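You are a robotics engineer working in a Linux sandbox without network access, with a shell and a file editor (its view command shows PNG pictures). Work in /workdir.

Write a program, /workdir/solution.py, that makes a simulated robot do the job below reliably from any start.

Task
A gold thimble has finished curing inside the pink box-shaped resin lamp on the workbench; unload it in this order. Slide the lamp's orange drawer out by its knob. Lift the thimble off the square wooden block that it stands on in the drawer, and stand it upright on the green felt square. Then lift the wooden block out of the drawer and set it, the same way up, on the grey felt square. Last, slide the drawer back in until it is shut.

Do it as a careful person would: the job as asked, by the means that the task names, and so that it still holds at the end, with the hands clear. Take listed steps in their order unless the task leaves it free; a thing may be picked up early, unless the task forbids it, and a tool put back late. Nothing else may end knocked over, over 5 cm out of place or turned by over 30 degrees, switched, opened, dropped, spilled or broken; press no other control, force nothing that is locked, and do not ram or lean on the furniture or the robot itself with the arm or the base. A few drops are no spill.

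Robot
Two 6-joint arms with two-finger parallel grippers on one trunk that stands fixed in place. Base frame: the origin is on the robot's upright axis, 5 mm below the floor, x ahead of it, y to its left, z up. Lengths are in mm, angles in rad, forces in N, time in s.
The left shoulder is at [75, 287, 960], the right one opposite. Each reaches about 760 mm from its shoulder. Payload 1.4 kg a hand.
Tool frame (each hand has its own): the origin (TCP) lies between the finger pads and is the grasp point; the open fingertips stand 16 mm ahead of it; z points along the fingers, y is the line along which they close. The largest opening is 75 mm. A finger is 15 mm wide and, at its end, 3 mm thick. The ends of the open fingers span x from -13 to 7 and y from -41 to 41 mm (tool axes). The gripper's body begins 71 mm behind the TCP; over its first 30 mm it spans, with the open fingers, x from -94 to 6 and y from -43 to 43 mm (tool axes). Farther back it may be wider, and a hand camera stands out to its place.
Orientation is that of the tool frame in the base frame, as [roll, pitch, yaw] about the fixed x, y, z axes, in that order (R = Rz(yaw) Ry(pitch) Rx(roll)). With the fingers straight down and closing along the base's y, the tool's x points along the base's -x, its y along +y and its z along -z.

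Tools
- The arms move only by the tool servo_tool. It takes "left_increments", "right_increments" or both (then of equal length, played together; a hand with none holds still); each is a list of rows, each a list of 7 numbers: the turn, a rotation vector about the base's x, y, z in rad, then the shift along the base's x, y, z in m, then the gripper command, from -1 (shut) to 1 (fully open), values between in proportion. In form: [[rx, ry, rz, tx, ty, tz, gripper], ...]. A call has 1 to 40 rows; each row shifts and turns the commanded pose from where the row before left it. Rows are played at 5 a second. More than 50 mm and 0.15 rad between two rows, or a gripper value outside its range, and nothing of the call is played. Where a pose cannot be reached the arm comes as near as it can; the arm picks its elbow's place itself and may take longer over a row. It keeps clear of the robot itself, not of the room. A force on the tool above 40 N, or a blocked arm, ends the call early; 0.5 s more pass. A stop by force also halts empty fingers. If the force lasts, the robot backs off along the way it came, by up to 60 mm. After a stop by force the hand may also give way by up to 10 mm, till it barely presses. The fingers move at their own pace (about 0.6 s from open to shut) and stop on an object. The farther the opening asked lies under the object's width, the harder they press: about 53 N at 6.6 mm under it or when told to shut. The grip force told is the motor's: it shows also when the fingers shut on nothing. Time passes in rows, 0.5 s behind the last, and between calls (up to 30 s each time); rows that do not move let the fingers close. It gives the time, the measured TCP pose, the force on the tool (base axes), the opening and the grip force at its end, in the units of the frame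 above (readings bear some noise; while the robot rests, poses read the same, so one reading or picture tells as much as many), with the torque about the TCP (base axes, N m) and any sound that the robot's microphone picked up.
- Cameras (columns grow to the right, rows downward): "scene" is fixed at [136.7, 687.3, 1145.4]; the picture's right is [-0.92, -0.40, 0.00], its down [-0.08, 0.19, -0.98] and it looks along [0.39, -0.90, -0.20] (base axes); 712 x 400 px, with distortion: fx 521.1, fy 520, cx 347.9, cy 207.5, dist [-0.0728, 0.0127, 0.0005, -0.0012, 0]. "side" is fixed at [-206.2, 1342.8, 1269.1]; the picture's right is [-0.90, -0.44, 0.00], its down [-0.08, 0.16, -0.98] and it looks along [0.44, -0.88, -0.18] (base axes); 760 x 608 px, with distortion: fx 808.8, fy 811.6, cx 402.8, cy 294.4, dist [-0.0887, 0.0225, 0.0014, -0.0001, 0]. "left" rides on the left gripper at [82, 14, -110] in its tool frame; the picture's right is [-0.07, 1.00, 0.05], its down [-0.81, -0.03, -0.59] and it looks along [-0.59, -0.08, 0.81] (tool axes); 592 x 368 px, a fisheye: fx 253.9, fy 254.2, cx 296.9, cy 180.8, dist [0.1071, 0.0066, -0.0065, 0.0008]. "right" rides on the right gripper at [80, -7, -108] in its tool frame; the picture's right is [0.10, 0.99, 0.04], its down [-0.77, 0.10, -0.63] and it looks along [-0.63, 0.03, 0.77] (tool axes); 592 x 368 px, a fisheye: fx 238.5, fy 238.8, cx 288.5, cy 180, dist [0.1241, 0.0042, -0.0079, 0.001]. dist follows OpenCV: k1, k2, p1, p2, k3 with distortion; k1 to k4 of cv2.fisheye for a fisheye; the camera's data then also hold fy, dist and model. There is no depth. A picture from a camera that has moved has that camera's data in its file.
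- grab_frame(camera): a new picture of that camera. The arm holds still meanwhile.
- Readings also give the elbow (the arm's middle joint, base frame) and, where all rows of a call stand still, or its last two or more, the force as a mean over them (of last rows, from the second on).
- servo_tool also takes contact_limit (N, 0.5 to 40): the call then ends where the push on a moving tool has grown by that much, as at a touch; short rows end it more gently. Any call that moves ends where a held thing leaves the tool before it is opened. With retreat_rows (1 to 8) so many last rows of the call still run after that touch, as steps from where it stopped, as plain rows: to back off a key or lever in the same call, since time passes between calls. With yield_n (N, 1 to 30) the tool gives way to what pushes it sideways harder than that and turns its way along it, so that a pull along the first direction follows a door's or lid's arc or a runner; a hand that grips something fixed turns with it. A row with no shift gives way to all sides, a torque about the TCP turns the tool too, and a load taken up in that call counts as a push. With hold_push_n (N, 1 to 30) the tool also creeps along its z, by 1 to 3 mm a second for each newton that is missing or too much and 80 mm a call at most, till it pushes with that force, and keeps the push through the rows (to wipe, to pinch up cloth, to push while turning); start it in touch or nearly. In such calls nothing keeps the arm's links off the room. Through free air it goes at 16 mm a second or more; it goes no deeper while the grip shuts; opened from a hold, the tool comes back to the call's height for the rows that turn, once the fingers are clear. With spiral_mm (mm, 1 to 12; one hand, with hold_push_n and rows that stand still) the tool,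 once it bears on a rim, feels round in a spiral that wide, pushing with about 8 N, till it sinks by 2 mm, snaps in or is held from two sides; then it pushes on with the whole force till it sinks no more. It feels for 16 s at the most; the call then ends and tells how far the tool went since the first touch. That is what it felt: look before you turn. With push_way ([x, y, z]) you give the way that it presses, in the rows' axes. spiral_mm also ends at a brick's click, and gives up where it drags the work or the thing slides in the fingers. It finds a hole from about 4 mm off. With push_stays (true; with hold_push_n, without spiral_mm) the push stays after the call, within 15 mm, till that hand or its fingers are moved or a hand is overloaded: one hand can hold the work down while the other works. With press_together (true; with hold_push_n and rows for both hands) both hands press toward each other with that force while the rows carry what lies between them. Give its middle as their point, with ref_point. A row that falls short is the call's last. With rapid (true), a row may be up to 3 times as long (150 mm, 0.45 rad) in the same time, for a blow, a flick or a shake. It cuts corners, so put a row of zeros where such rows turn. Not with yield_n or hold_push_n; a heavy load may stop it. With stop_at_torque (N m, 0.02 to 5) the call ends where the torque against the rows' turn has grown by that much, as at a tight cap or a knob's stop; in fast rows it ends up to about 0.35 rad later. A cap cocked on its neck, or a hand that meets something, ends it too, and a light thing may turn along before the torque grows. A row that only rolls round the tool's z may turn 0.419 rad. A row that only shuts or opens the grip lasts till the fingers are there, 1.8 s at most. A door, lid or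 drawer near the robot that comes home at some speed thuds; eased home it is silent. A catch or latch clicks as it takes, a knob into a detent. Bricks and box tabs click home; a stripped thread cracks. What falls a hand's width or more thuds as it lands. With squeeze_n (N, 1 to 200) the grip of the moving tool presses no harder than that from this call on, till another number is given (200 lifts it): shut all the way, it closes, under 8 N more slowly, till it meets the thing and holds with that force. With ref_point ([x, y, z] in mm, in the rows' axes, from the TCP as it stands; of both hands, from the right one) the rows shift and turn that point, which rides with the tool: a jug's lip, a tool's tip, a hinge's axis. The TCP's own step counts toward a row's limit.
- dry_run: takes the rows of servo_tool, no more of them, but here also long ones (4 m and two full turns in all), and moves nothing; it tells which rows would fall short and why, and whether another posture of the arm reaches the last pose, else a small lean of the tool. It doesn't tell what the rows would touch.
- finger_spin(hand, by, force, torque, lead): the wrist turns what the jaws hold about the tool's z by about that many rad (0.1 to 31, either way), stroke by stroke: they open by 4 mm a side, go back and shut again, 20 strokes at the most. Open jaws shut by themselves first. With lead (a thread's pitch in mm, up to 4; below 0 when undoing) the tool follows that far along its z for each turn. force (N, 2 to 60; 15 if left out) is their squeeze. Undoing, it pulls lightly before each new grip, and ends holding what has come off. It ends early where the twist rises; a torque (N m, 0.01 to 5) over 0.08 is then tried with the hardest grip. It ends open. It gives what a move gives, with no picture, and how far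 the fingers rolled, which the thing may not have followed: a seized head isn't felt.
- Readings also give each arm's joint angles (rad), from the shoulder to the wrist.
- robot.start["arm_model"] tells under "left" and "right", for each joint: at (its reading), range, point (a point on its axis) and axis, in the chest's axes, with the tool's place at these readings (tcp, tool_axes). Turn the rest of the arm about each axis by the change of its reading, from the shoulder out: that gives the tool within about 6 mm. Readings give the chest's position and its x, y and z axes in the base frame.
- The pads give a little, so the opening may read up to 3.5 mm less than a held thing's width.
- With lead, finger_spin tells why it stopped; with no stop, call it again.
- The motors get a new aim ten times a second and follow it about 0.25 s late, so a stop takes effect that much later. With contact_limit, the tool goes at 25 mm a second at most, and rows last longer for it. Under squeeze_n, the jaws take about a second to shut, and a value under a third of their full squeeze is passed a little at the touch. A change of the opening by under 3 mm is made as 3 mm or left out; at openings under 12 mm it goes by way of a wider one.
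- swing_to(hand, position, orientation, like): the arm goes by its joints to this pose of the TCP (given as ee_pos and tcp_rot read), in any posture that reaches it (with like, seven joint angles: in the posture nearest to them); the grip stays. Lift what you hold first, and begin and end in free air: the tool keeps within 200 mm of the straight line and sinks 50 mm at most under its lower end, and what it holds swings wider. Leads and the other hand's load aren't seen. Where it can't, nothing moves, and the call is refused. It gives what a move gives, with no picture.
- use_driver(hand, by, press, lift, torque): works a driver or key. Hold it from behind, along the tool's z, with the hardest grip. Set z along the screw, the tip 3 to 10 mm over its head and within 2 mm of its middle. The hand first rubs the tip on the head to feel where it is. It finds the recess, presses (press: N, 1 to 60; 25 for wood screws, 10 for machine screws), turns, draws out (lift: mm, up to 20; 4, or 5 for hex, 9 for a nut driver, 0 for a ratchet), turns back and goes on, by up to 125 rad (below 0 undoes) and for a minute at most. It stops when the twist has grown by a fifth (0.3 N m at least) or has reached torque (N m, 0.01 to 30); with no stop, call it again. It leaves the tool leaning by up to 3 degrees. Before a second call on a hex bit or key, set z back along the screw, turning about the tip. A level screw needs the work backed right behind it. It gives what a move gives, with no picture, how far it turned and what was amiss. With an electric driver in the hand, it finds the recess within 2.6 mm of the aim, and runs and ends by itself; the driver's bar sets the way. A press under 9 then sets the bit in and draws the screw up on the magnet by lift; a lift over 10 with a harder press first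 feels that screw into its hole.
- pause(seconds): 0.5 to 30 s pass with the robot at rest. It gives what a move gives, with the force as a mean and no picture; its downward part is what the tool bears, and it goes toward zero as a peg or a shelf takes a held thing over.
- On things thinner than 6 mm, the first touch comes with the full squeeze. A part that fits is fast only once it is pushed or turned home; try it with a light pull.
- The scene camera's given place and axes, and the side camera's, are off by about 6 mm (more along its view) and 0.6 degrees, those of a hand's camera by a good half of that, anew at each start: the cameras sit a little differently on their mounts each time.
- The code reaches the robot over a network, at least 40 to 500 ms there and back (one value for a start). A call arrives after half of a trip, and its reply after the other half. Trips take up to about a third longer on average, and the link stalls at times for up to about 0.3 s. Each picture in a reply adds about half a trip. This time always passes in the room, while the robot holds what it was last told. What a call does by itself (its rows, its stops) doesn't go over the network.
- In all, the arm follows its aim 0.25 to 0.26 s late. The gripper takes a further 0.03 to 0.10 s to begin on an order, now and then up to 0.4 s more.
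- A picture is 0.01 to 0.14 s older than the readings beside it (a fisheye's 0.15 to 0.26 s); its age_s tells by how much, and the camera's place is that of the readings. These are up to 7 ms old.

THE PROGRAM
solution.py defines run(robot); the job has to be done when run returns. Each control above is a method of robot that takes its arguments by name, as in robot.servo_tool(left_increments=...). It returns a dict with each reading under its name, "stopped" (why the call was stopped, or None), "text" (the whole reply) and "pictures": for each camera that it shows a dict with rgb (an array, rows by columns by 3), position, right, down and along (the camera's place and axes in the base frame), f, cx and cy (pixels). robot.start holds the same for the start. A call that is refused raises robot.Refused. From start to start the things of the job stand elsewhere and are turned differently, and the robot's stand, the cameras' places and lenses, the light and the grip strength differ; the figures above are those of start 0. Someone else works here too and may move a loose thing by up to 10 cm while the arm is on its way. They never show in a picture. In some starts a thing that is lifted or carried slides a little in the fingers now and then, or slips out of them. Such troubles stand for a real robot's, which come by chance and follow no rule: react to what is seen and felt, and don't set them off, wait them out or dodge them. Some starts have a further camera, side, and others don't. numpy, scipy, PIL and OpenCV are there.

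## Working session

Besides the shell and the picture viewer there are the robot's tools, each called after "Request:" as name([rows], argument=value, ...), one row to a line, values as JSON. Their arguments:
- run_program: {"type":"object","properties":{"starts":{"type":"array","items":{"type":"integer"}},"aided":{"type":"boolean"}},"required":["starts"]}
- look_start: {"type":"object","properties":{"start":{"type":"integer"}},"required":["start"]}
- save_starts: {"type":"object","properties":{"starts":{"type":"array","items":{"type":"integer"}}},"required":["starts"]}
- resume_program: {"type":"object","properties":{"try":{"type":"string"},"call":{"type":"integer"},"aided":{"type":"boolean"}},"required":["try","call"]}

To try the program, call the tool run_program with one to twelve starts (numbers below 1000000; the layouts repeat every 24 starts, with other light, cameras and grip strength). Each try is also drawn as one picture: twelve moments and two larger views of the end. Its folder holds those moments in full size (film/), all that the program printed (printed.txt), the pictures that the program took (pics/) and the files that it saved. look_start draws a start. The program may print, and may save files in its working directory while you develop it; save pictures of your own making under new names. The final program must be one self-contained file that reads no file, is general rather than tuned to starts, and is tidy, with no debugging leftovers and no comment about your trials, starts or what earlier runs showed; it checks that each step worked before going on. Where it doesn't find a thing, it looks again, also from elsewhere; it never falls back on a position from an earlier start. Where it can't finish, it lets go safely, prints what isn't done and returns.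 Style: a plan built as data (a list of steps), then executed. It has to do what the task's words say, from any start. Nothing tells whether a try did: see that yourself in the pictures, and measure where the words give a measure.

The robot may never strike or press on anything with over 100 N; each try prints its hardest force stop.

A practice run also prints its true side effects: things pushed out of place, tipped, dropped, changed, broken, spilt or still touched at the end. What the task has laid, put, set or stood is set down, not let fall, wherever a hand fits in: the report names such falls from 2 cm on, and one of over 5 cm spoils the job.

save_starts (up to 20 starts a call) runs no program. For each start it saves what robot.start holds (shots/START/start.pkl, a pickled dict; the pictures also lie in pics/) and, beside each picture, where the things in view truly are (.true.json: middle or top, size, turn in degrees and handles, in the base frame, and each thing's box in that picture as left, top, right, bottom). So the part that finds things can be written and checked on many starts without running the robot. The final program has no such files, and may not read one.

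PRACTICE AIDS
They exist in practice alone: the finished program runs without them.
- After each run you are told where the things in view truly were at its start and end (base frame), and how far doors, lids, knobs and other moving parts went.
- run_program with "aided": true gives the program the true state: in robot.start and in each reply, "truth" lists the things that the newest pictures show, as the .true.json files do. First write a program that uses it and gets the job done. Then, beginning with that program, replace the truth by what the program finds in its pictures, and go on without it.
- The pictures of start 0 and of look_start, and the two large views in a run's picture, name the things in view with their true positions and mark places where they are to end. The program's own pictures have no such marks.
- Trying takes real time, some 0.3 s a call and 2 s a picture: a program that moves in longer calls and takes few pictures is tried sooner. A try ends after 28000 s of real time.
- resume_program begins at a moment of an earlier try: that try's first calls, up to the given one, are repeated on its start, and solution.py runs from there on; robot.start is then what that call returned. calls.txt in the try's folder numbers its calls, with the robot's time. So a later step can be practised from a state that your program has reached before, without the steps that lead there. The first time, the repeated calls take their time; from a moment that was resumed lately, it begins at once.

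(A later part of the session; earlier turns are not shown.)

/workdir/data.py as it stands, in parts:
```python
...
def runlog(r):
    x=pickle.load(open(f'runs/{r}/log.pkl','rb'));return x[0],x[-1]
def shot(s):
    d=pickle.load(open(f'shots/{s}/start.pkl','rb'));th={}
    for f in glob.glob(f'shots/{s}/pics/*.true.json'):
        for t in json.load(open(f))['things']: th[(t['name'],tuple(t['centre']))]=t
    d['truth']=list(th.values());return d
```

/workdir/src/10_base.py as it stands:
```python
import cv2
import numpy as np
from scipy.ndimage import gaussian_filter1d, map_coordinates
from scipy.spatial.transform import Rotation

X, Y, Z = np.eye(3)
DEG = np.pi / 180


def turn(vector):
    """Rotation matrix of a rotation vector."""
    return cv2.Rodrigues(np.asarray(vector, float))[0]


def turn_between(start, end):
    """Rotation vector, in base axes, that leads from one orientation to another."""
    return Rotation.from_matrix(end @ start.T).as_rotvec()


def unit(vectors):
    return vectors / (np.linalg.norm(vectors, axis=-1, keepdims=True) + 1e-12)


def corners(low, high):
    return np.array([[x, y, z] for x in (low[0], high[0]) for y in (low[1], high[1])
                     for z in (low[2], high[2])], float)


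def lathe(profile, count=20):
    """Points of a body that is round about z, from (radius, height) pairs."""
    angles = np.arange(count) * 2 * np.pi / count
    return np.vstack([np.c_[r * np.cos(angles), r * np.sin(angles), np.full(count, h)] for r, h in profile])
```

```bash
cd /workdir && cat kin.py explib.py exp2.py data.py mont.py show.py
```

```text
import numpy as np
from scipy.spatial.transform import Rotation as Rot
def rot(v): return Rot.from_rotvec(v).as_matrix()
def tool_rot(pitch,yaw,roll=0.):
    return rot([0,0,yaw])@rot([0,-pitch,0])@np.diag([-1.,1,-1])@rot([0,0,roll])
class Kin:
    def __init__(s,m,chest):
        k=[i for i,r in enumerate(m['range']) if r[1]>r[0]]; s.k=k
        s.q0=np.array(m['at'])[k]; s.rng=np.array(m['range'])[k]
        s.pt=np.array(m['point'])[k]+chest; s.ax=np.array(m['axis'])[k]; s.ax/=np.linalg.norm(s.ax,axis=1)[:,None]
        s.p0=np.array(m['tcp'])+chest; s.R0=Rot.from_matrix(np.array(m['tool_axes']).T).as_matrix()
    def fk(s,q):
        R=np.eye(3);t=np.zeros(3);P=[];A=[]
        for i in range(6):
            P.append(R@s.pt[i]+t);A.append(R@s.ax[i])
            r=rot(s.ax[i]*(q[i]-s.q0[i])); t=t+R@(s.pt[i]-r@s.pt[i]); R=R@r
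        p=R@s.p0+t;P=np.array(P);A=np.array(A)
        return p,R@s.R0,np.vstack([np.cross(A,p-P).T,A.T*200]),P
    def ik(s,p,R,q=None):
        q=np.array([0.4,0.8,1.2,0.5,1.57,0.]) if q is None else q.copy()
        for it in range(60):
            pp,RR,J,_=s.fk(q)
            e=np.r_[p-pp,200*Rot.from_matrix(R@RR.T).as_rotvec()]
            if np.linalg.norm(e)<0.3: return q
            dq=J.T@np.linalg.solve(J@J.T+25*np.eye(6),e)
            q=np.clip(q+dq*min(1,0.4/np.abs(dq).max()),s.rng[:,0],s.rng[:,1])
        return None
import pickle,time
LOG=[];D=np.radians
PLAY=np.array([4,12,12,9,6,4])*1e-3
class Arm:
    def __init__(s,robot,h,state):
        s.r=robot;s.h=h;s.st=state;s.grip=1.;s.lag=np.zeros(6)
        s.kin=Kin(robot.start['arm_model'][h],np.array(robot.start['chest position']))
    def pose(s): return np.array(s.st[s.h+'_ee_pos']),Rot.from_euler('xyz',s.st[s.h+'_tcp_rot']).as_matrix()
    def q(s): return np.array(s.st[s.h+'_joint angles'])[s.kin.k]
    def play(s,rows,**kw):
        o=s.r.servo_tool(**{s.h+'_increments':rows},**kw);s.st.update(o)
        ex={k:v for k,v in o.items() if k not in s.r.start and 'allow a turn' not in k and 'mean force' not in k and 'stop' not in k}
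        if ex or o['stopped']:print('   !',o['stopped'],ex)
        return o
    def go(s,p,R,width=None,step=25,tag='',fix=0,**kw):
        if width is not None:s.grip=width/37.5-1
        p0,R0=s.pose();p=np.array(p,float);d=p-p0;w=Rot.from_matrix(R@R0.T).as_rotvec()
        n=int(max(1,np.ceil(np.linalg.norm(d)/step),np.ceil(np.linalg.norm(w)/0.08)))
        q=s.kin.ik(p0,R0,s.q());pc,Rc=s.kin.fk(q+s.lag)[:2];rows=[]
        for i in range(1,n+1):
            qn=s.kin.ik(p0+d*i/n,rot(w*i/n)@R0,q)
            s.lag=np.clip(s.lag+6*(qn-q),-PLAY,PLAY);q=qn
            pn,Rn=s.kin.fk(q+s.lag)[:2]
            rows.append(list(Rot.from_matrix(Rn@Rc.T).as_rotvec())+list((pn-pc)/1000)+[s.grip]);pc,Rc=pn,Rn
        o=s.play(rows,**kw);pm,Rm=s.pose()
        print(tag,s.h,'t',o['time'],p.round(),'err',(pm-p).round(1),np.degrees(Rot.from_matrix(Rm@R.T).as_rotvec()).round(1),'F',o[s.h+'_ft_force'],'w',o[s.h+'_grip_width'])
        if fix and np.linalg.norm(pm-p)>1.5:s.go(p,R,tag='  fix',fix=fix-1)
        return o
    def width(s,w,n=5,**kw):
        s.grip=w/37.5-1;o=s.play([[0]*6+[s.grip]]*n,**kw);print('grip',o[s.h+'_grip_width'],o[s.h+'_finger_force'],o[s.h+'_ft_force'])
    def look(s,tag='',cam=None):
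        o=dict(s.r.grab_frame(camera=cam or s.h));o['tag']=tag;o['last']={k:v for k,v in s.st.items() if k not in('pictures','truth')};LOG.append(o);return o
    def minpitch(s,p,yaw,lo=30):
        for pit in range(lo,80,2):
            q=s.kin.ik(p,tool_rot(D(pit),yaw))
            if q is not None and q[2]>0.6:return pit
        return 99
    def radial(s,p):return np.arctan2(p[1]-s.kin.pt[0][1],p[0]-60)
def job(robot):
    st=dict(robot.start)
    tr=[t for t in robot.start['truth'] if t['name']=='resin lamp tray'][0]
    kn=np.array(tr['handles'][0]);ax=np.array(tr['axis']);ax/=np.linalg.norm(ax);yaw=np.arctan2(-ax[1],-ax[0]);Z=np.array([0,0,1.]);left=np.cross(Z,-ax)
    L=Arm(robot,'left',st);Rr=Arm(robot,'right',st)
    def park(A,tag):
        sg=1 if A is L else -1
        A.go([380,sg*240,1050],tool_rot(D(30),-sg*D(35)),width=75,tag='park');return A.look(tag)
    def tell(o):print('      TRUTH',[(t['name'][-5:],t['centre'],t.get('now',t.get('yaw')),t.get('tilt')) for t in sorted(o['truth'],key=lambda t:t['name']) if t['name'] in('resin lamp','resin lamp tray','thimble','printing block')])
    other=lambda A:'right' if A is L else 'left'
    park(L,'survey');park(Rr,'survey')
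    def hold():
        P=kn-ax*50+left*50+Z*55;y=min(L.radial(P),yaw-D(28))
        R=tool_rot(D(L.minpitch(P+Z*30+ax*10,y,45)),y);g=P-R@[7,0,16]
        L.go(g+Z*40+ax*40,R,width=0);L.go(g+Z*8,R,fix=1);L.look('hold above');q0=L.q()
        for i in range(2):
            o=L.play([[0]*6+[-1]]*12,hold_push_n=14,push_way=[0,0,-1],push_stays=True);print('press',L.pose()[0]-g,o['left_ft_force'],o['left_wrist_torque'],(L.q()-q0).round(3))
        tell(L.look('hold'));return g,R
    hg,hR=hold()
    A=Rr
    for th in range(44,70,2):
        R=rot(-ax*D(40))@tool_rot(D(th),yaw);g=kn-R[:,2]*5;q=A.kin.ik(g,R)
        if q is not None and q[2]>0.6:break
    print('theta',th,q,R[:,2])
    up=rot(-ax*D(40))@Z
    A.go(g+ax*90+up*50,R);A.look('knob far')
    A.go(g+ax*35+up*20,R,fix=1);A.look('knob near')
    A.go(g,R,step=8,width=45,fix=2);A.look('knob at');A.width(0,squeeze_n=30);A.look('knob held');A.look('knob held',other(A));A.look('knob held','scene')
    for d in(30,70,100):
        o=A.go(g+ax*d,R,step=6,tag='pull');print('     holder',L.pose()[0]-hg,o['left_ft_force']);tell(A.look('pulled'))
    A.look('pulled','left')
    A.width(50)
    A.go(A.pose()[0]+ax*20+up*50,R,width=75);A.look('open')
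    L.go(L.pose()[0]+Z*40,hR,tag='unhold');L.go(hg+Z*45,hR,tag='unhold');tell(L.look('unhold'));L.go(hg+Z*80+ax*80+left*60,hR);park(L,'open')
    park(A,'open')
    for name,A in(('thimble',Rr),('printing block',L)):
        o=A.look('before')
        t=[t for t in o['truth'] if t['name']==name][0];c=np.array(t['centre']);g=c.copy();hh=23 if A is Rr else 25;g[2]=t['foot_top_z'][0]+hh
        y=yaw if A is L else (yaw+A.radial(c))/2
        g[:2]-=4*np.array([np.cos(y),np.sin(y)])
        pit=A.minpitch(g+Z*25,y,36);R=tool_rot(D(pit),y);print(name,pit)
        A.go(g+ax*90+Z*80,tool_rot(D(pit-8),y));A.look(name+' far')
        A.go(g+ax*20+Z*35,R,fix=1);A.look(name+' near')
        A.go(g,R,step=6,fix=2,width=75 if A is L else 45);A.look(name+' at');A.look(name+' at',other(A))
        A.width(0,squeeze_n=20);A.look(name+' held')
        A.go(g+Z*(55 if A is L else 35)+ax*12,R,step=8);tell(A.look(name+' lifted'))
        fe=sorted([t for t in st['truth'] if t['name']=='felt patch'],key=lambda t:t['centre'][1])[-1 if A is L else 0]
        f=np.array(fe['centre']);f[2]=fe['foot_top_z'][1]+hh
        R=tool_rot(D(min(pit,45)),A.radial(f))
        A.go([f[0]-20,f[1],A.pose()[0][2]],R,step=15);o=A.look(name+' over')
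        fe=sorted([t for t in o['truth'] if t['name']=='felt patch'],key=lambda t:t['centre'][1])[-1 if A is L else 0];f[:2]=fe['centre'][:2];print(fe)
        A.go(f+Z*25,R,step=10);A.look(name+' low');A.look(name+' low',other(A))
        A.go(f-Z*8,R,step=3,tag='down');tell(A.look(name+' down'))
        A.width(75);A.look(name+' released')
        A.go(A.pose()[0]+Z*50-R[:,2]*20,R,step=10);tell(A.look(name+' after'))
        park(A,name+' park')
def run(robot):
    try:job(robot)
    except Exception as e:print('EXC',repr(e))
    finally:pickle.dump((LOG,dict(robot.start)),open('log.pkl','wb'));print(' '*3000)
import pickle,glob,json,numpy as np
def runlog(r):
    x=pickle.load(open(f'runs/{r}/log.pkl','rb'));return x[0],x[-1]
def shot(s):
    d=pickle.load(open(f'shots/{s}/start.pkl','rb'));th={}
    for f in glob.glob(f'shots/{s}/pics/*.true.json'):
        for t in json.load(open(f))['things']: th[(t['name'],tuple(t['centre']))]=t
    d['truth']=list(th.values());return d
import sys,glob
from PIL import Image,ImageDraw
def mont(files,cols=3,out='m.png',w=592,h=368):
    W=Image.new('RGB',(w*cols,h*((len(files)+cols-1)//cols)))
    for i,f in enumerate(files):
        im=Image.open(f).convert('RGB') if isinstance(f,str) else Image.fromarray(f)
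        k=min(w/im.size[0],h/im.size[1]);im=im.resize((int(im.size[0]*k),int(im.size[1]*k)),Image.LANCZOS)
        if isinstance(f,str):ImageDraw.Draw(im).text((3,3),f[-32:],fill=(255,255,0))
        W.paste(im,((i%cols)*w,(i//cols)*h))
    W.save(out)
if __name__=='__main__': mont(sys.argv[2:],int(sys.argv[1]))
import pickle,sys,cv2,numpy as np
from mont import mont
LOG=pickle.load(open(f'runs/{sys.argv[1]}/log.pkl','rb'))[0]
ims=[]
for i in ([int(a) for a in sys.argv[2:]] or range(len(LOG))):
    o=LOG[i];c,p=list(o['pictures'].items())[0];im=p['rgb']
    if c in('left','right'):im=im[::-1,::-1]
    im=im.copy();cv2.putText(im,f"{i} {c} {o['tag']}",(5,15),0,0.5,(0,255,255),1);ims.append(im)
mont(ims,3)
```

```bash
cd /workdir && cat cal.py a6.py a5.py; ls runs; ls shots | head -40
```

```text
from data import *
from mont import mont
import time
exec(open('src/10_base.py').read()+open('src/20_picture.py').read())
np.set_printoptions(linewidth=200,suppress=True,precision=1)
S0=dict(pu=25,pt=3,pw=72,pz0=8,pz1=58,kr=10.8,kt=6,ku=0,kz=35,du=24,dv=48,dz=76,dw=16,dh=8,ft=3,fw=40,dr=18,dt=2.5)
def ell(r,t):return lathe([(r*np.cos(a),t*np.sin(a)) for a in np.radians([-75,-50,-25,0,25,50,75])],24)
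def model(S,truth):
    tr=[t for t in truth if t['name']=='resin lamp tray'][0];u=-unit(np.array(tr['axis']));F=np.array([u,np.cross(Z,u),Z])
    o=(np.array(tr['handles'][0])-35*Z);b=o+u*tr['now']
    M={'plate':corners([S['pu'],-S['pw'],S['pz0']],[S['pu']+S['pt'],S['pw'],S['pz1']])@F+o,
       'knob':(ell(S['kr'],S['kt'])[:,[2,0,1]]+[S['ku'],0,S['kz']])@F+o,
       'display':corners([S['du'],S['dv']-S['dw'],S['dz']-S['dh']],[S['du']+.1,S['dv']+S['dw'],S['dz']+S['dh']])@F+b}
    fe=sorted([t for t in truth if t['name']=='felt patch'],key=lambda t:t['centre'][1])
    for n,t in zip(('green','grey'),fe):
        c=np.r_[t['centre'][:2],o[2]];R=turn(Z*t['yaw']*DEG)
        M[n]=corners([-S['fw'],-S['fw'],0],[S['fw'],S['fw'],S['ft']])@R.T+c
        M[n+' dot']=lathe([(S['dr']*np.cos(a),S['ft']+S['dt']*np.sin(a)) for a in np.radians([0,25,50,75])],24)+c
    return M
def pose(P,x):
    R=turn(x[3:]*DEG);return P.tcp+R@(P.position-P.tcp)+x[:3],R@P.axes
def res(P,x,M):
    p,R=pose(P,x);out=[]
    for n,r in P.obs.items():
        d=nearest_edges((M[n]-p)@R,r)[0]
        if n=='plate':d=np.maximum(d,-nearest_edges((M['knob']-p)@R,r)[0])
        out.append(d*250)
    return np.concatenate(out)
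def prep(runs):
  pics=[]
  for r in runs:
    LOG,st=runlog(r)
    for i,o in enumerate(LOG):
        c,d=list(o['pictures'].items())[0]
        if c not in('left','right') or len([t for t in o['truth'] if t['name']=='felt patch'])<2:continue
        P=Picture(d);P.tcp=np.array(o['last'][c+'_ee_pos']);P.o=o;P.id=(r,c,i,o['tag']);P.truth=o['truth'];M=model(S0,P.truth);P.obs={};A=[];B=[];P.st=st
        def pick(n,cands,tol,x):
            p,R=pose(P,x);e=unit(unit((M[n]-p)@R).mean(0))
            if not cands:return None
            rr=[P.rays([middle(m)])[0] for m in cands];k=np.argmax([q@e for q in rr])
            if rr[k]@e>np.cos(tol*DEG):A.append(rr[k]);B.append(e);return k
        x=np.zeros(6);cs=regions(P.orange(),100);k=pick('plate',cs,15,x)
        if k is None:continue
        P.obs['plate']=P.rays(P.outline(cs[k],P.dark,True))
        for n in('green','grey'):
            cs=P.felts(n);k=pick(n,[m[0] for m in cs],10,x)
            if k is not None:P.obs[n]=P.rays(P.outline(cs[k][1],P.dark));P.obs[n+' dot']=P.rays(P.outline(cs[k][0],P.dark))
        x[3:]=P.axes@np.cross(A,B).mean(0)/DEG
        for sc in(8,6,4,3,2,2,1.5,1,1,1):
            r0=res(P,x,M);J=np.array([(res(P,x+e*0.02,M)-r0)/0.02 for e in np.eye(6)]).T;w=1/(1+(r0/sc)**2)**2
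            x-=np.linalg.solve(J.T@(J*w[:,None])+np.eye(6)*0.3,J.T@(w*r0)+x*0.1)
        cs=P.displays();k=pick('display',cs,2,x)
        if k is not None:P.obs['display']=P.rays(P.outline(cs[k],P.dark))
        P.x=x;P.inl=(abs(r0)<1.5).mean()
        if P.inl>0.45:pics.append(P)
  return pics
if __name__=='__main__':
    pics=prep(['004_start0','004_start3','004_start7','005_start1','006_start18','006_start2','006_start11','006_start13'])
    K=list(S0);s=np.array([S0[k] for k in K],float);ns=len(K)
    for it,sc in enumerate((2,2,1.5,1.5,1,1,1,1)):
        H=np.eye(ns+6*len(pics))*0.05;g=np.zeros(len(H))
        for i,P in enumerate(pics):
            M=model(dict(zip(K,s)),P.truth);r0=res(P,P.x,M)
            J=np.array([(res(P,P.x,model(dict(zip(K,s+e*0.02)),P.truth))-r0)/0.02 for e in np.eye(ns)]+[(res(P,P.x+e*0.01,M)-r0)/0.01 for e in np.eye(6)]).T
            w=1/(1+(r0/sc)**2)**2;ix=np.r_[:ns,ns+6*i:ns+6*i+6];H[np.ix_(ix,ix)]+=J.T@(J*w[:,None]);g[ix]+=J.T@(w*r0);P.med=np.median(abs(r0))
        d=-np.linalg.solve(H,g);s+=d[:ns]
        for i,P in enumerate(pics):P.x=P.x+d[ns+6*i:ns+6*i+6]
    print({k:round(float(v),1) for k,v in zip(K,s)})
    pickle.dump([(P.id,P.x,P.med,list(P.obs),P.o['last'],P.st['arm_model']) for P in pics],open('pnp.pkl','wb'))
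    for P in sorted(pics,key=lambda P:P.id):
        if P.id[0] in('004_start7','005_start1') or (P.id[0]=='006_start2' and P.id[2]<8):print(*P.id,P.tcp.round(),P.x,round(P.med,2),len(P.obs))
import pickle,numpy as np
from kin import *
np.set_printoptions(linewidth=200,suppress=True,precision=1)
D=pickle.load(open('pnp.pkl','rb'));G={}
for d in D:
    if len(d[3])>=4 and d[2]<0.35:G.setdefault(d[0][:2],[]).append(d)
for (r,h),L in G.items():
    if len(L)<6:continue
    k=Kin(L[0][5][h],np.array([0,0,960.]));A=[];b=[]
    for _,x,_,_,last,_ in L:
        q=np.array(last[h+'_joint angles'])[k.k];p,R,J,P=k.fk(q);J=np.vstack([J[:3]*np.pi/180,J[3:]/200])
        lev=[np.hypot(*(P[5]-P[j])[:2])/300 for j in(1,2,3)]
        A.append(np.c_[J,J[:,1:4]*lev,np.vstack([R,0*R]),np.vstack([0*R,R])]);b.append(x)
    W=np.tile([1,1,1,3,3,3],len(L));A=np.vstack(A);b=np.concatenate(b)
    pr=1/np.r_[[3]*6,[1]*3,[3.5]*3,[.35]*3]
    x=np.linalg.lstsq(np.vstack([A*W[:,None],np.diag(pr)]),np.r_[b*W,0*pr],rcond=None)[0]
    print(r,h,len(L),x,(A@x-b).reshape(-1,6).std(0))
from data import *
from mont import mont
import time
exec(open('src/10_base.py').read()+open('src/20_picture.py').read())
ims=[]
def dots(im,P,c,k=1.5):
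    for p in P:cv2.circle(im,tuple(((p+0.5)*k*16-8).astype(int).tolist()),14,c,-1,cv2.LINE_AA,4)
for r,ii in (('004_start3',(4,)),('004_start7',(13,0)),('005_start1',(16,)),('006_start18',(6,)),('006_start2',(1,))):
    LOG,st=runlog(r)
    for i in ii:
        d=list(LOG[i]['pictures'].values())[0];t=time.time();P=Picture(d);im=cv2.resize(d['rgb'],None,fx=1.5,fy=1.5)
        for m in regions(P.orange(),100):dots(im,P.outline(m,P.dark,True),(0,0,255))
        for n in('green','grey'):
            for dot,m in P.felts(n):dots(im,P.outline(m,P.dark),(255,0,0));dots(im,P.outline(dot,P.dark),(255,255,255))
        for m in P.displays():dots(im,P.outline(m,P.dark),(255,0,255))
        dots(im,P.outline(regions(P.dark,1000)[0]),(0,255,0))
        print(time.time()-t);ims.append(im[::-1,::-1].copy())
mont(ims,2,w=888,h=552)
print(nearest_edges(corners([-1,-1,10],[1,1,12]),unit(np.array([[0,0,1.],[0.2,0,1]]))))
003_start0
004_start0
004_start3
004_start7
005_start1
005_start18
006_start11
006_start13
006_start18
006_start2
0
1
10
11
12
13
14
15
16
17
18
19
2
20
21
22
23
24
25
3
4
48
49
5
6
7
8
9
```

```bash
cd /workdir && python show.py 006_start13 0 1 2 3 4 5 6 7 8 9 10 12 && cp m.png m2.png && python show.py 006_start13 13 14 15 16 17 18 19 20 21 22 23 24 && python - <<'E'
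from data import *
for r in ('006_start13','005_start1','006_start18'):
    LOG,st=runlog(r)
    print(r,[(i,list(o['pictures'])[0][0],o['tag']) for i,o in enumerate(LOG)])
print(st.keys())
print(LOG[0]['truth'])
print(st['arm_model'])
E
```

```text
Traceback (most recent call last):
  File "/workdir/show.py", line 6, in <module>
    o=LOG[i];c,p=list(o['pictures'].items())[0];im=p['rgb']
      ~~~^^^
IndexError: list index out of range
```

View /workdir/m2.png

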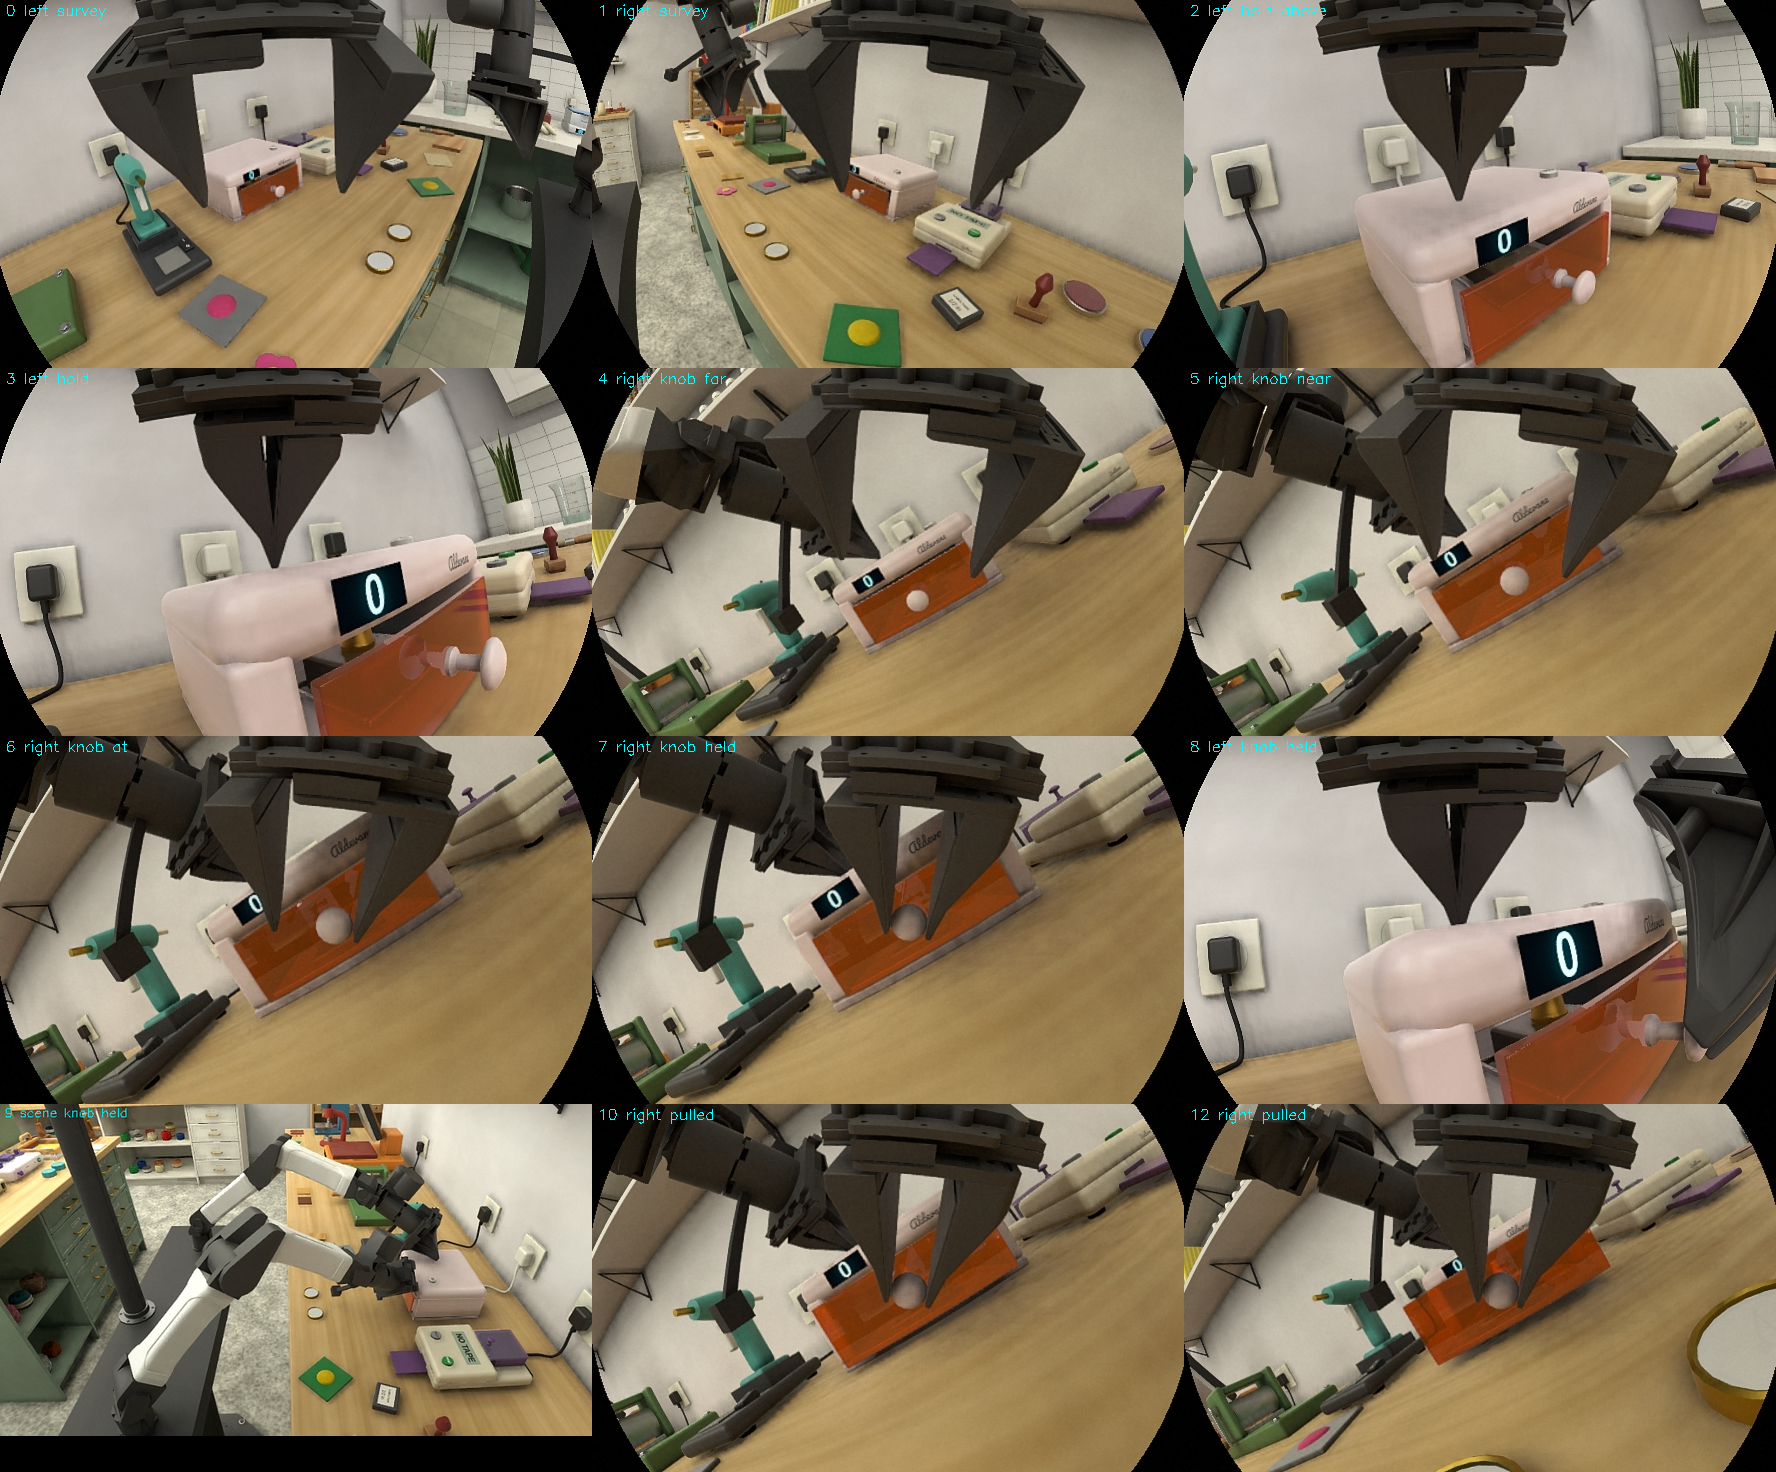

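```bash
cd /workdir && python - <<'E'
from data import *
for r in ('006_start13','005_start1','006_start18','005_start18'):
    LOG,st=runlog(r)
    print(r,[(i,list(o['pictures'])[0][0],o['tag']) for i,o in enumerate(LOG)])
print(st.keys())
print([t for t in LOG[0]['truth'] if 'lamp' in t['name'] or t['name'] in ('thimble','printing block')])
print(st['arm_model']['left'])
E
```

```text
006_start13 [(0, 'l', 'survey'), (1, 'r', 'survey'), (2, 'l', 'hold above'), (3, 'l', 'hold'), (4, 'r', 'knob far'), (5, 'r', 'knob near'), (6, 'r', 'knob at'), (7, 'r', 'knob held'), (8, 'l', 'knob held'), (9, 's', 'knob held'), (10, 'r', 'pulled'), (11, 'r', 'pulled'), (12, 'r', 'pulled'), (13, 'l', 'pulled'), (14, 'r', 'open')]
005_start1 [(0, 'l', 'survey'), (1, 'r', 'survey'), (2, 'l', 'knob far'), (3, 'l', 'knob near'), (4, 'l', 'knob at'), (5, 'l', 'knob held'), (6, 'r', 'knob held'), (7, 'l', 'pulled'), (8, 'l', 'pulled'), (9, 'l', 'open'), (10, 'l', 'open'), (11, 'l', 'open'), (12, 'r', 'open'), (13, 's', 'open'), (14, 's', 'open'), (15, 'r', 'before'), (16, 'r', 'thimble far'), (17, 'r', 'thimble near'), (18, 'r', 'thimble at'), (19, 'l', 'thimble at'), (20, 'r', 'thimble held'), (21, 'r', 'thimble lifted'), (22, 'r', 'thimble over'), (23, 'r', 'thimble low'), (24, 'l', 'thimble low'), (25, 'r', 'thimble down'), (26, 'r', 'thimble released'), (27, 'r', 'thimble after'), (28, 'r', 'thimble park'), (29, 'l', 'before'), (30, 'l', 'printing block far'), (31, 'l', 'printing block near')]
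006_start18 [(0, 'l', 'survey'), (1, 'r', 'survey'), (2, 'l', 'hold above'), (3, 'l', 'hold'), (4, 'r', 'knob far'), (5, 'r', 'knob near'), (6, 'r', 'knob at'), (7, 'r', 'knob held'), (8, 'l', 'knob held'), (9, 's', 'knob held'), (10, 'r', 'pulled'), (11, 'r', 'pulled'), (12, 'r', 'pulled'), (13, 'l', 'pulled'), (14, 'r', 'open')]
005_start18 [(0, 'l', 'survey'), (1, 'r', 'survey'), (2, 'l', 'knob far'), (3, 'l', 'knob near'), (4, 'l', 'knob at'), (5, 'l', 'knob held'), (6, 'r', 'knob held'), (7, 'l', 'pulled'), (8, 'l', 'pulled'), (9, 'l', 'open'), (10, 'l', 'open'), (11, 'l', 'open'), (12, 'r', 'open'), (13, 's', 'open'), (14, 's', 'open'), (15, 'r', 'before'), (16, 'r', 'thimble far'), (17, 'r', 'thimble near'), (18, 'r', 'thimble at'), (19, 'l', 'thimble at'), (20, 'r', 'thimble held'), (21, 'r', 'thimble lifted'), (22, 'r', 'thimble over'), (23, 'r', 'thimble low'), (24, 'l', 'thimble low'), (25, 'r', 'thimble down'), (26, 'r', 'thimble released'), (27, 'r', 'thimble after'), (28, 'r', 'thimble park'), (29, 'l', 'before'), (30, 'l', 'printing block far'), (31, 'l', 'printing block near'), (32, 'l', 'printing block at'), (33, 'r', 'printing block at'), (34, 'l', 'printing block held'), (35, 'l', 'printing block lifted'), (36, 'l', 'printing block over'), (37, 'l', 'printing block low'), (38, 'r', 'printing block low'), (39, 'l', 'printing block down'), (40, 'l', 'printing block released'), (41, 'l', 'printing block after'), (42, 'l', 'printing block park')]
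dict_keys(['stopped', 'text', 'time', 'left_ee_pos', 'left_tcp_rot', 'left_ft_force', 'left_wrist_torque', 'left_grip_width', 'left_finger_force', 'left_joint angles', 'left_elbow', 'right_ee_pos', 'right_tcp_rot', 'right_ft_force', 'right_wrist_torque', 'right_grip_width', 'right_finger_force', 'right_joint angles', 'right_elbow', 'chest position', 'chest axes', 'truth', 'pictures', 'arm_model'])
[{'name': 'resin lamp tray', 'centre': [704.0, 10.0, 880.0], 'handles': [[634.0, 12.0, 896.0]], 'moves': 'slides', 'axis': [-1.0, 0.04, 0.0], 'now': 0.0, 'shut_open': [0.0, 105.0]}, {'name': 'thimble', 'centre': [710.0, 9.0, 910.0], 'size': [20.0, 19.0, 23.0], 'yaw': -92.0, 'tilt': 0, 'foot_top_z': [898.0, 921.0]}, {'name': 'printing block', 'centre': [710.0, 9.0, 886.0], 'size': [50.0, 50.0, 24.0], 'yaw': -92.0, 'tilt': 0, 'foot_top_z': [874.0, 898.0]}]
{'at': [0.49916, 0.21415, 0.0, 1.41302, 1.50919, 1.57638, 0.49864], 'range': [[-2.58309, 3.01942], [-1.53589, 2.05949], [0.0, 0.0], [0.03491, 3.05433], [-1.53589, 1.53589], [0.03491, 3.10669], [-2.05949, 2.05949]], 'point': [[60.0, 300.0, -40.9], [77.5, 290.4, 0.0], [77.5, 290.4, 0.0], [126.8, 263.5, 258.0], [344.5, 144.8, 304.1], [379.6, 125.8, 230.3], [345.2, 144.8, 194.8]], 'axis': [[0.0, 0.0, -1.0], [0.4787, 0.878, 0.0], [0.0, 0.0, 0.0], [0.4787, 0.878, 0.0], [0.4787, 0.878, 0.0], [0.878, -0.4787, 0.0054], [-0.0074, -0.0023, 1.0]], 'slides': [False, False, False, False, False, False, False], 'tcp': [302.1, 145.1, 63.5], 'tool_axes': [[-1.0, 0.0005, -0.0074], [0.0005, 1.0, 0.0023], [0.0074, 0.0023, -1.0]]}
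```

```bash
cd /workdir && python show.py 005_start1 11 15 16 17 18 19 20 21 23 25 27 31
```

```text
(no output)
```

View /workdir/m.png

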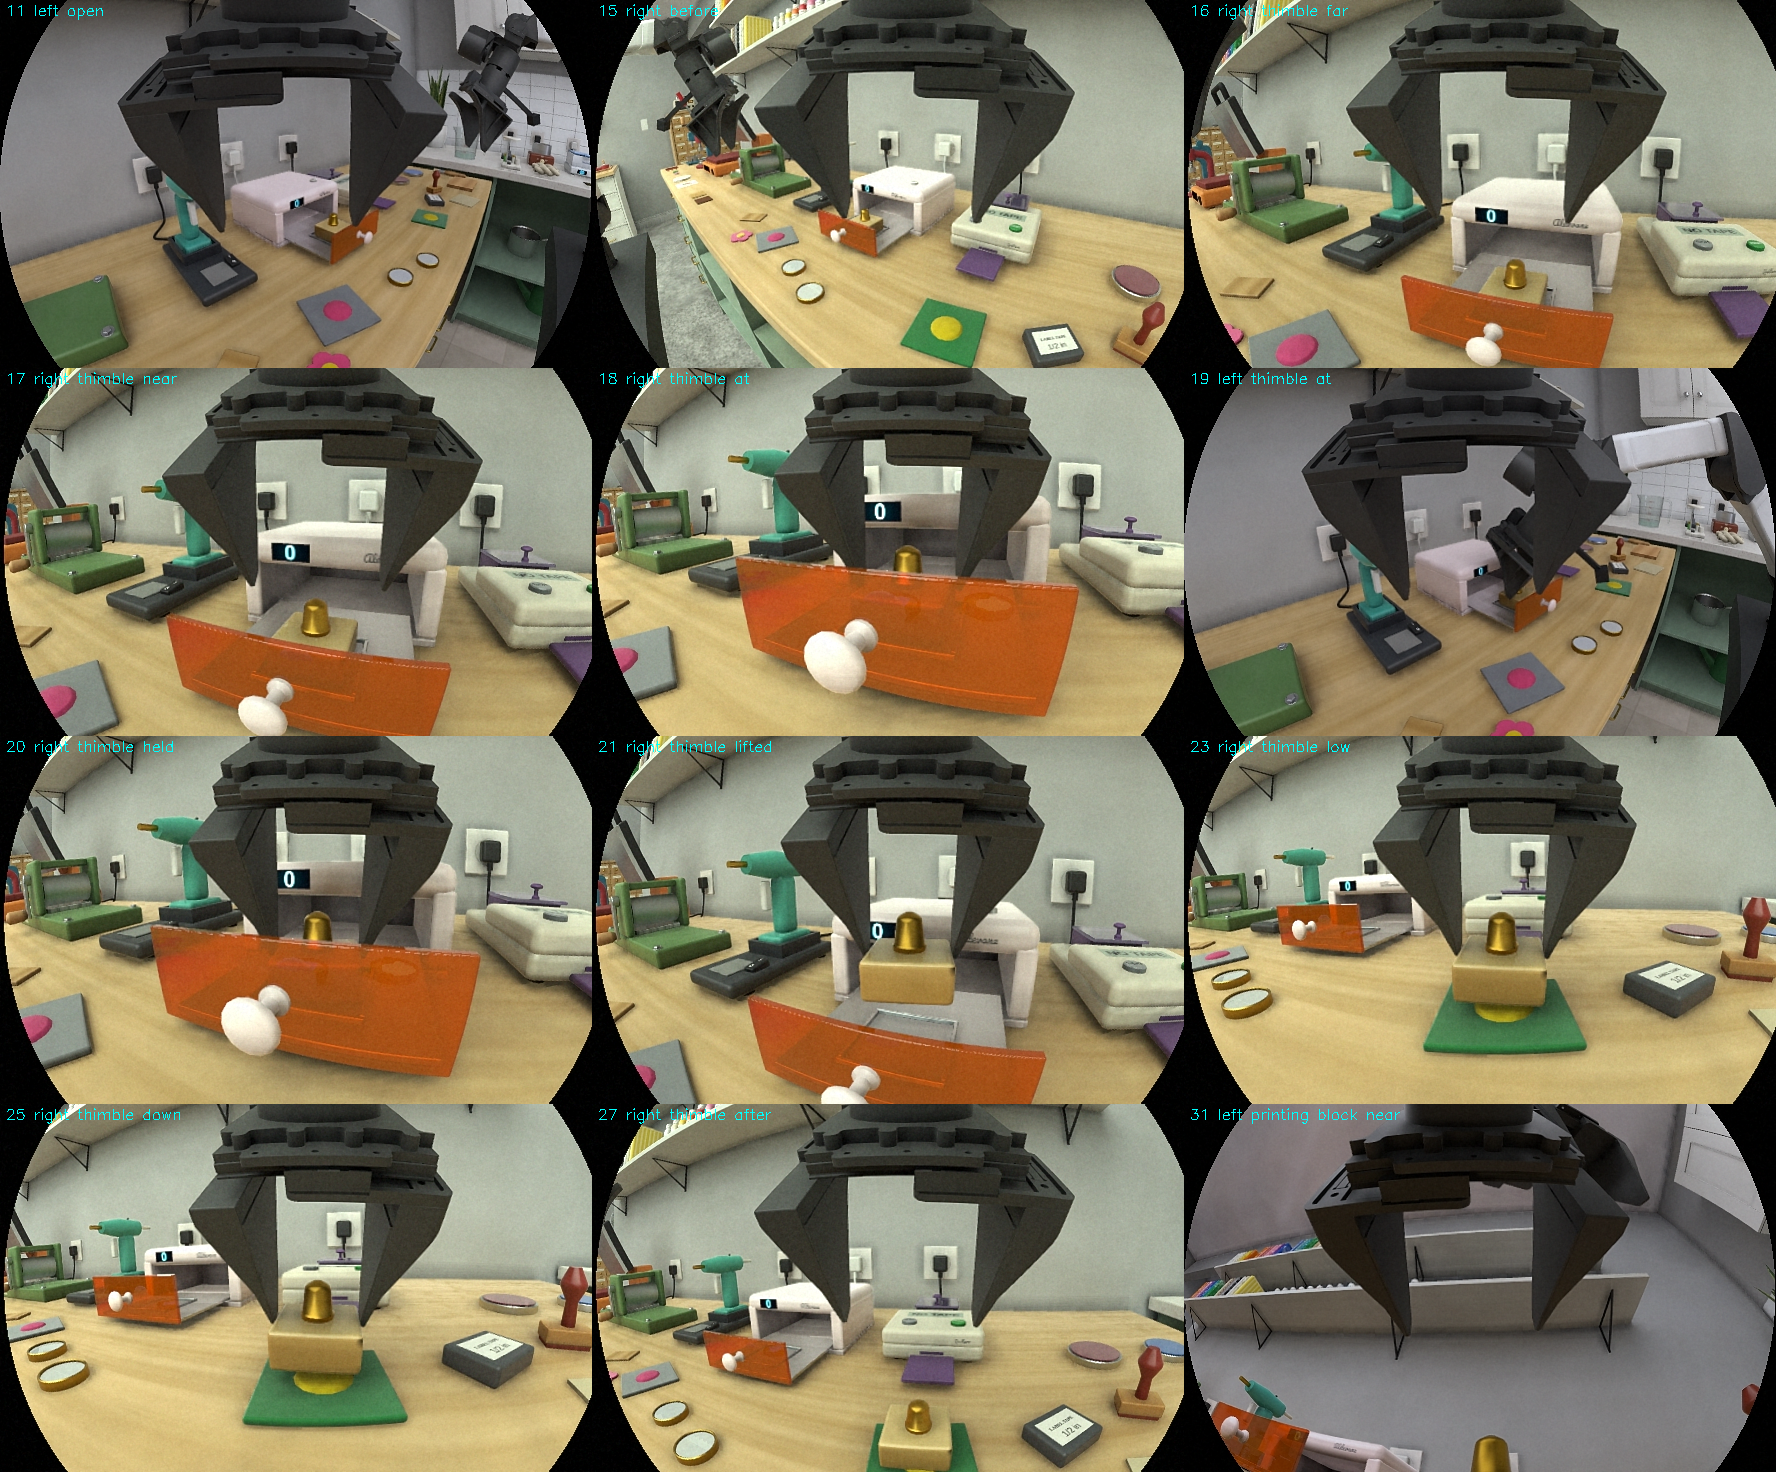

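```bash
cd /workdir && cut -c1-330 runs/006_start18/printed.txt | head -50; echo; cut -c1-330 runs/005_start18/printed.txt | sed -n 5,24p; python - <<'E'
from data import *
import collections
S=collections.defaultdict(set)
for s in list(range(26))+[48,49]:
    for t in shot(s)['truth']:
        if 'size' in t and t['name'] in('resin lamp','thimble','printing block','felt patch'):S[t['name']].add(tuple(t['size']))
print(dict(S))
LOG,st=runlog('005_start1')
for i in (25,27,28):print([(t['name'],t['centre'],t['foot_top_z'],t['tilt']) for t in LOG[i]['truth'] if t['name'] in('thimble','printing block','felt patch')])
E
```

```text
park left t 2.6 [ 380.  240. 1050.] err [-0.6 -0.5  0.1] [0.2 0.1 0. ] F [2.3, 0.0, 0.7] w 75.0
park right t 5.6 [ 380. -240. 1050.] err [ 1.1  0.6 -2.3] [0.2 0.  0. ] F [-1.1, 0.9, -0.7] w 75.0
 left t 9.2 [ 638.   66. 1006.] err [ 0.8 -1.1  1.7] [-0.2 -0.4 -0. ] F [-9.7, 4.1, -2.3] w 0.0
 left t 10.5 [678.  65. 974.] err [0.5 1.5 0.8] [-0.3  0.  -0.1] F [-14.0, 4.0, -2.0] w 0.0
  fix left t 11.4 [678.  65. 974.] err [ 0.5 -0.2  0.8] [ 0.2 -0.1  0.1] F [2.0, -1.1, 0.9] w 0.0
   ! None {'left_still pressing with': 14}
press [22.53634288 -8.50690812  0.11508146] [5.7, -0.9, 4.9] [-0.01, -0.02, 0.0] [ 0.002 -0.016  0.187 -0.33   0.002  0.   ]
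   ! None {'left_still pressing with': 14}
press [ 33.93634288 -13.10690812  -3.18491854] [1.2, 0.2, 9.1] [-0.06, -0.06, 0.01] [ 0.003 -0.009  0.274 -0.53   0.002  0.   ]
      TRUTH [('block', [710.0, 9.0, 886.0], -92.0, 0), (' lamp', [740.0, 8.0, 906.0], -92.0, 0), (' tray', [704.0, 10.0, 880.0], 0.0, None), ('imble', [710.0, 9.0, 910.0], -92.0, 0)]
theta 44 [0.42184918 0.89146149 1.20534834 0.06090593 1.46622358 0.81008803] [ 0.71258384  0.43424912 -0.55104626]
   ! None {'left_still pressing with': 14}
 right t 21.4 [539. -19. 937.] err [ 0.1 -1.4  3.3] [-0.1 -0.3 -0. ] F [-2.4, -2.0, 1.7] w 75.0
   ! None {'left_still pressing with': 14}
 right t 22.9 [595.  -2. 914.] err [-1.6  1.1 -0.6] [ 0.1  0.1 -0. ] F [-8.3, -3.9, 0.5] w 75.0
   ! None {'left_still pressing with': 14}
  fix right t 23.8 [595.  -2. 914.] err [ 0.8  0.5 -0.3] [ 0.1  0.2 -0.1] F [-6.5, -2.9, -0.5] w 75.0
   ! None {'left_still pressing with': 14}
 right t 25.7 [630.  10. 899.] err [-0.5  0.1  1.4] [0.1 0.  0. ] F [-13.2, -4.5, 0.4] w 45.1
   ! None {'left_still pressing with': 14}
  fix right t 26.6 [630.  10. 899.] err [1.1 0.2 2.3] [-0.  -0.4  0.1] F [-6.5, -2.2, 0.1] w 45.1
   ! None {'left_still pressing with': 14}
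  fix right t 27.4 [630.  10. 899.] err [-1.9 -0.4 -5.2] [-0.2  0.7  0.1] F [2.3, 1.9, 1.7] w 45.1
   ! None {'left_still pressing with': 14}
grip 21.6 25.8 [-3.6, -0.4, 1.6]
   ! None {'left_still pressing with': 14}
pull right t 32.9 [600.  11. 899.] err [ 7.2 -3.4 -3.3] [ 0.1 -0.5 -1. ] F [11.2, 4.1, -2.5] w 21.6
     holder [ 39.03634288 -14.60690812  -4.58491854] [-1.1, 0.6, 10.3]
      TRUTH [('block', [691.0, 1.0, 886.0], -92.0, 0), (' lamp', [721.0, 0.0, 906.0], -92.0, 0), (' tray', [685.0, 1.0, 880.0], 0.1, None), ('imble', [691.0, 1.0, 910.0], -92.0, 0)]
   ! None {'left_still pressing with': 14}
pull right t 35.5 [560.  13. 899.] err [ 3.8 -7.4 -3.5] [-0.6 -0.1 -2. ] F [8.2, 2.2, -3.4] w 21.6
     holder [ 39.03634288 -14.60690812  -4.58491854] [-0.9, 0.4, 8.5]
      TRUTH [('block', [648.0, -4.0, 886.0], -94.0, 0), (' lamp', [693.0, -7.0, 906.0], -94.0, 0), (' tray', [642.0, -4.0, 880.0], 15.6, None), ('imble', [648.0, -4.0, 910.0], -94.0, 0)]
   ! None {'left_still pressing with': 14}
pull right t 37.6 [531.  14. 899.] err [ 0.9 -6.7 -3.7] [-1.   0.9 -0.9] F [9.2, 1.9, -3.8] w 21.6
     holder [ 39.03634288 -14.60690812  -4.58491854] [0.1, -1.0, 9.7]
      TRUTH [('block', [616.0, -2.0, 886.0], -94.0, 0), (' lamp', [693.0, -7.0, 906.0], -94.0, 0), (' tray', [610.0, -2.0, 880.0], 47.3, None), ('imble', [616.0, -2.0, 910.0], -94.0, 0)]
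   ! None {'left_still pressing with': 14}
grip 49.6 0.0 [5.4, 2.6, -2.4]
   ! None {'left_still pressing with': 14}
 right t 41.3 [498.  -9. 933.] err [ 1.6 -0.8  7.8] [ 0.2 -0.6  0. ] F [5.4, 3.0, -0.5] w 74.6
EXC TypeError("unsupported operand type(s) for -: 'NoneType' and 'float'")
                                                                                                                                                                                                                                                                                                                                          

  fix left t 11.6 [605.  13. 924.] err [-1.  -1.8 -0. ] [-0.1  0.2 -0.2] F [-1.5, 2.0, 0.7] w 75.0
 left t 13.6 [630.  12. 899.] err [-1.4  2.5  0.3] [ 0.   0.3 -0.1] F [-13.1, 8.2, -1.6] w 50.0
  fix left t 14.5 [630.  12. 899.] err [-0.1 -0.2 -0.1] [ 0.2 -0.1  0.2] F [-8.2, 5.5, -0.4] w 50.0
   ! None {'left_mean force': [-1.41, 1.15, 0.46], 'right_mean force': [-2.06, 0.72, -1.02]}
grip 21.4 27.0 [-3.1, 2.0, 0.2]
pull left t 22.3 [532.  16. 899.] err [12.1  1.1  0.1] [-0.9 -2.1  1. ] F [10.7, -3.9, -2.3] w 21.4
pull2 left t 25.1 [518.  17. 899.] err [ 1.2  2.2 -0.2] [-0.4 -0.1  0.7] F [8.0, -3.1, -1.3] w 21.4
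   ! None {'left_mean force': [3.2, -1.45, -1.7], 'right_mean force': [-2.28, 0.9, -1.12]}
grip 60.4 0.1 [1.0, -0.4, -1.0]
 left t 28.6 [488.  22. 954.] err [ 4.9 -5.5  5.8] [-0.4 -0.2 -0.5] F [6.3, -3.2, -0.8] w 75.0
 left t 30.1 [ 524.   16. 1006.] err [-1.   1.1  0.1] [-0.5 -0.1 -0.2] F [-11.5, 7.9, -5.7] w 75.0
park left t 33.3 [ 380.  240. 1050.] err [-2.3 -0.5 -3.7] [0.3 0.  0. ] F [4.8, -1.6, 3.6] w 75.0
thimble {'name': 'thimble', 'centre': [629.0, 20.0, 910.0], 'size': [20.0, 19.0, 23.0], 'yaw': -95.0, 'tilt': 0, 'foot_top_z': [898.0, 921.0]} 54
 right t 38.2 [579.  22. 986.] err [-2.3 -1.1  1.6] [-0.3  0.3 -0. ] F [-6.5, -6.0, -2.1] w 75.0
 right t 39.8 [619.  20. 951.] err [ 2.5  2.3 12.1] [ 0.9 -1.6  0.2] F [-15.1, -8.6, -1.2] w 75.0
  fix right t 40.8 [619.  20. 951.] err [ 2.7  2.5 12. ] [ 0.8 -1.2  0.1] F [-1.0, 0.0, 3.0] w 75.0
 right t 43.0 [629.  20. 916.] err [13.  13.4 44.5] [ 3.7 -6.7  0.6] F [-6.6, -2.9, 8.7] w 55.1
  fix right t 44.0 [629.  20. 916.] err [16.1 14.3 41.8] [ 3.3 -5.8  0.4] F [-10.5, -4.7, 10.8] w 55.1
  fix right t 45.1 [629.  20. 916.] err [17.2 13.7 39.8] [ 3.3 -6.2  0.5] F [-1.4, 2.9, 18.1] w 55.1
   ! None {'left_mean force': [2.53, -0.82, 1.16], 'right_mean force': [-1.35, -0.07, 14.01]}
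{'thimble': {(20.0, 19.0, 24.0), (20.0, 19.0, 21.0), (21.0, 20.0, 21.0), (20.0, 19.0, 23.0), (19.0, 18.0, 21.0), (18.0, 17.0, 21.0), (20.0, 19.0, 22.0), (21.0, 20.0, 23.0), (19.0, 18.0, 23.0), (18.0, 17.0, 23.0)}, 'felt patch': {(80.0, 80.0, 6.0)}, 'printing block': {(50.0, 50.0, 24.0)}}
[('thimble', [460.0, -225.0, 912.0], [900.0, 924.0], 6), ('felt patch', [455.0, -229.0, 862.0], [859.0, 865.0], 0), ('printing block', [463.0, -224.0, 889.0], [874.0, 904.0], 6), ('felt patch', [424.0, 137.0, 862.0], [859.0, 865.0], 0)]
[('thimble', [461.0, -225.0, 900.0], [889.0, 911.0], 0), ('felt patch', [455.0, -229.0, 862.0], [859.0, 865.0], 0), ('printing block', [464.0, -224.0, 877.0], [865.0, 889.0], 0), ('felt patch', [424.0, 137.0, 862.0], [859.0, 865.0], 0)]
[('thimble', [461.0, -225.0, 900.0], [889.0, 911.0], 0), ('felt patch', [455.0, -229.0, 862.0], [859.0, 865.0], 0), ('printing block', [464.0, -224.0, 877.0], [865.0, 889.0], 0), ('felt patch', [424.0, 137.0, 862.0], [859.0, 865.0], 0)]
```

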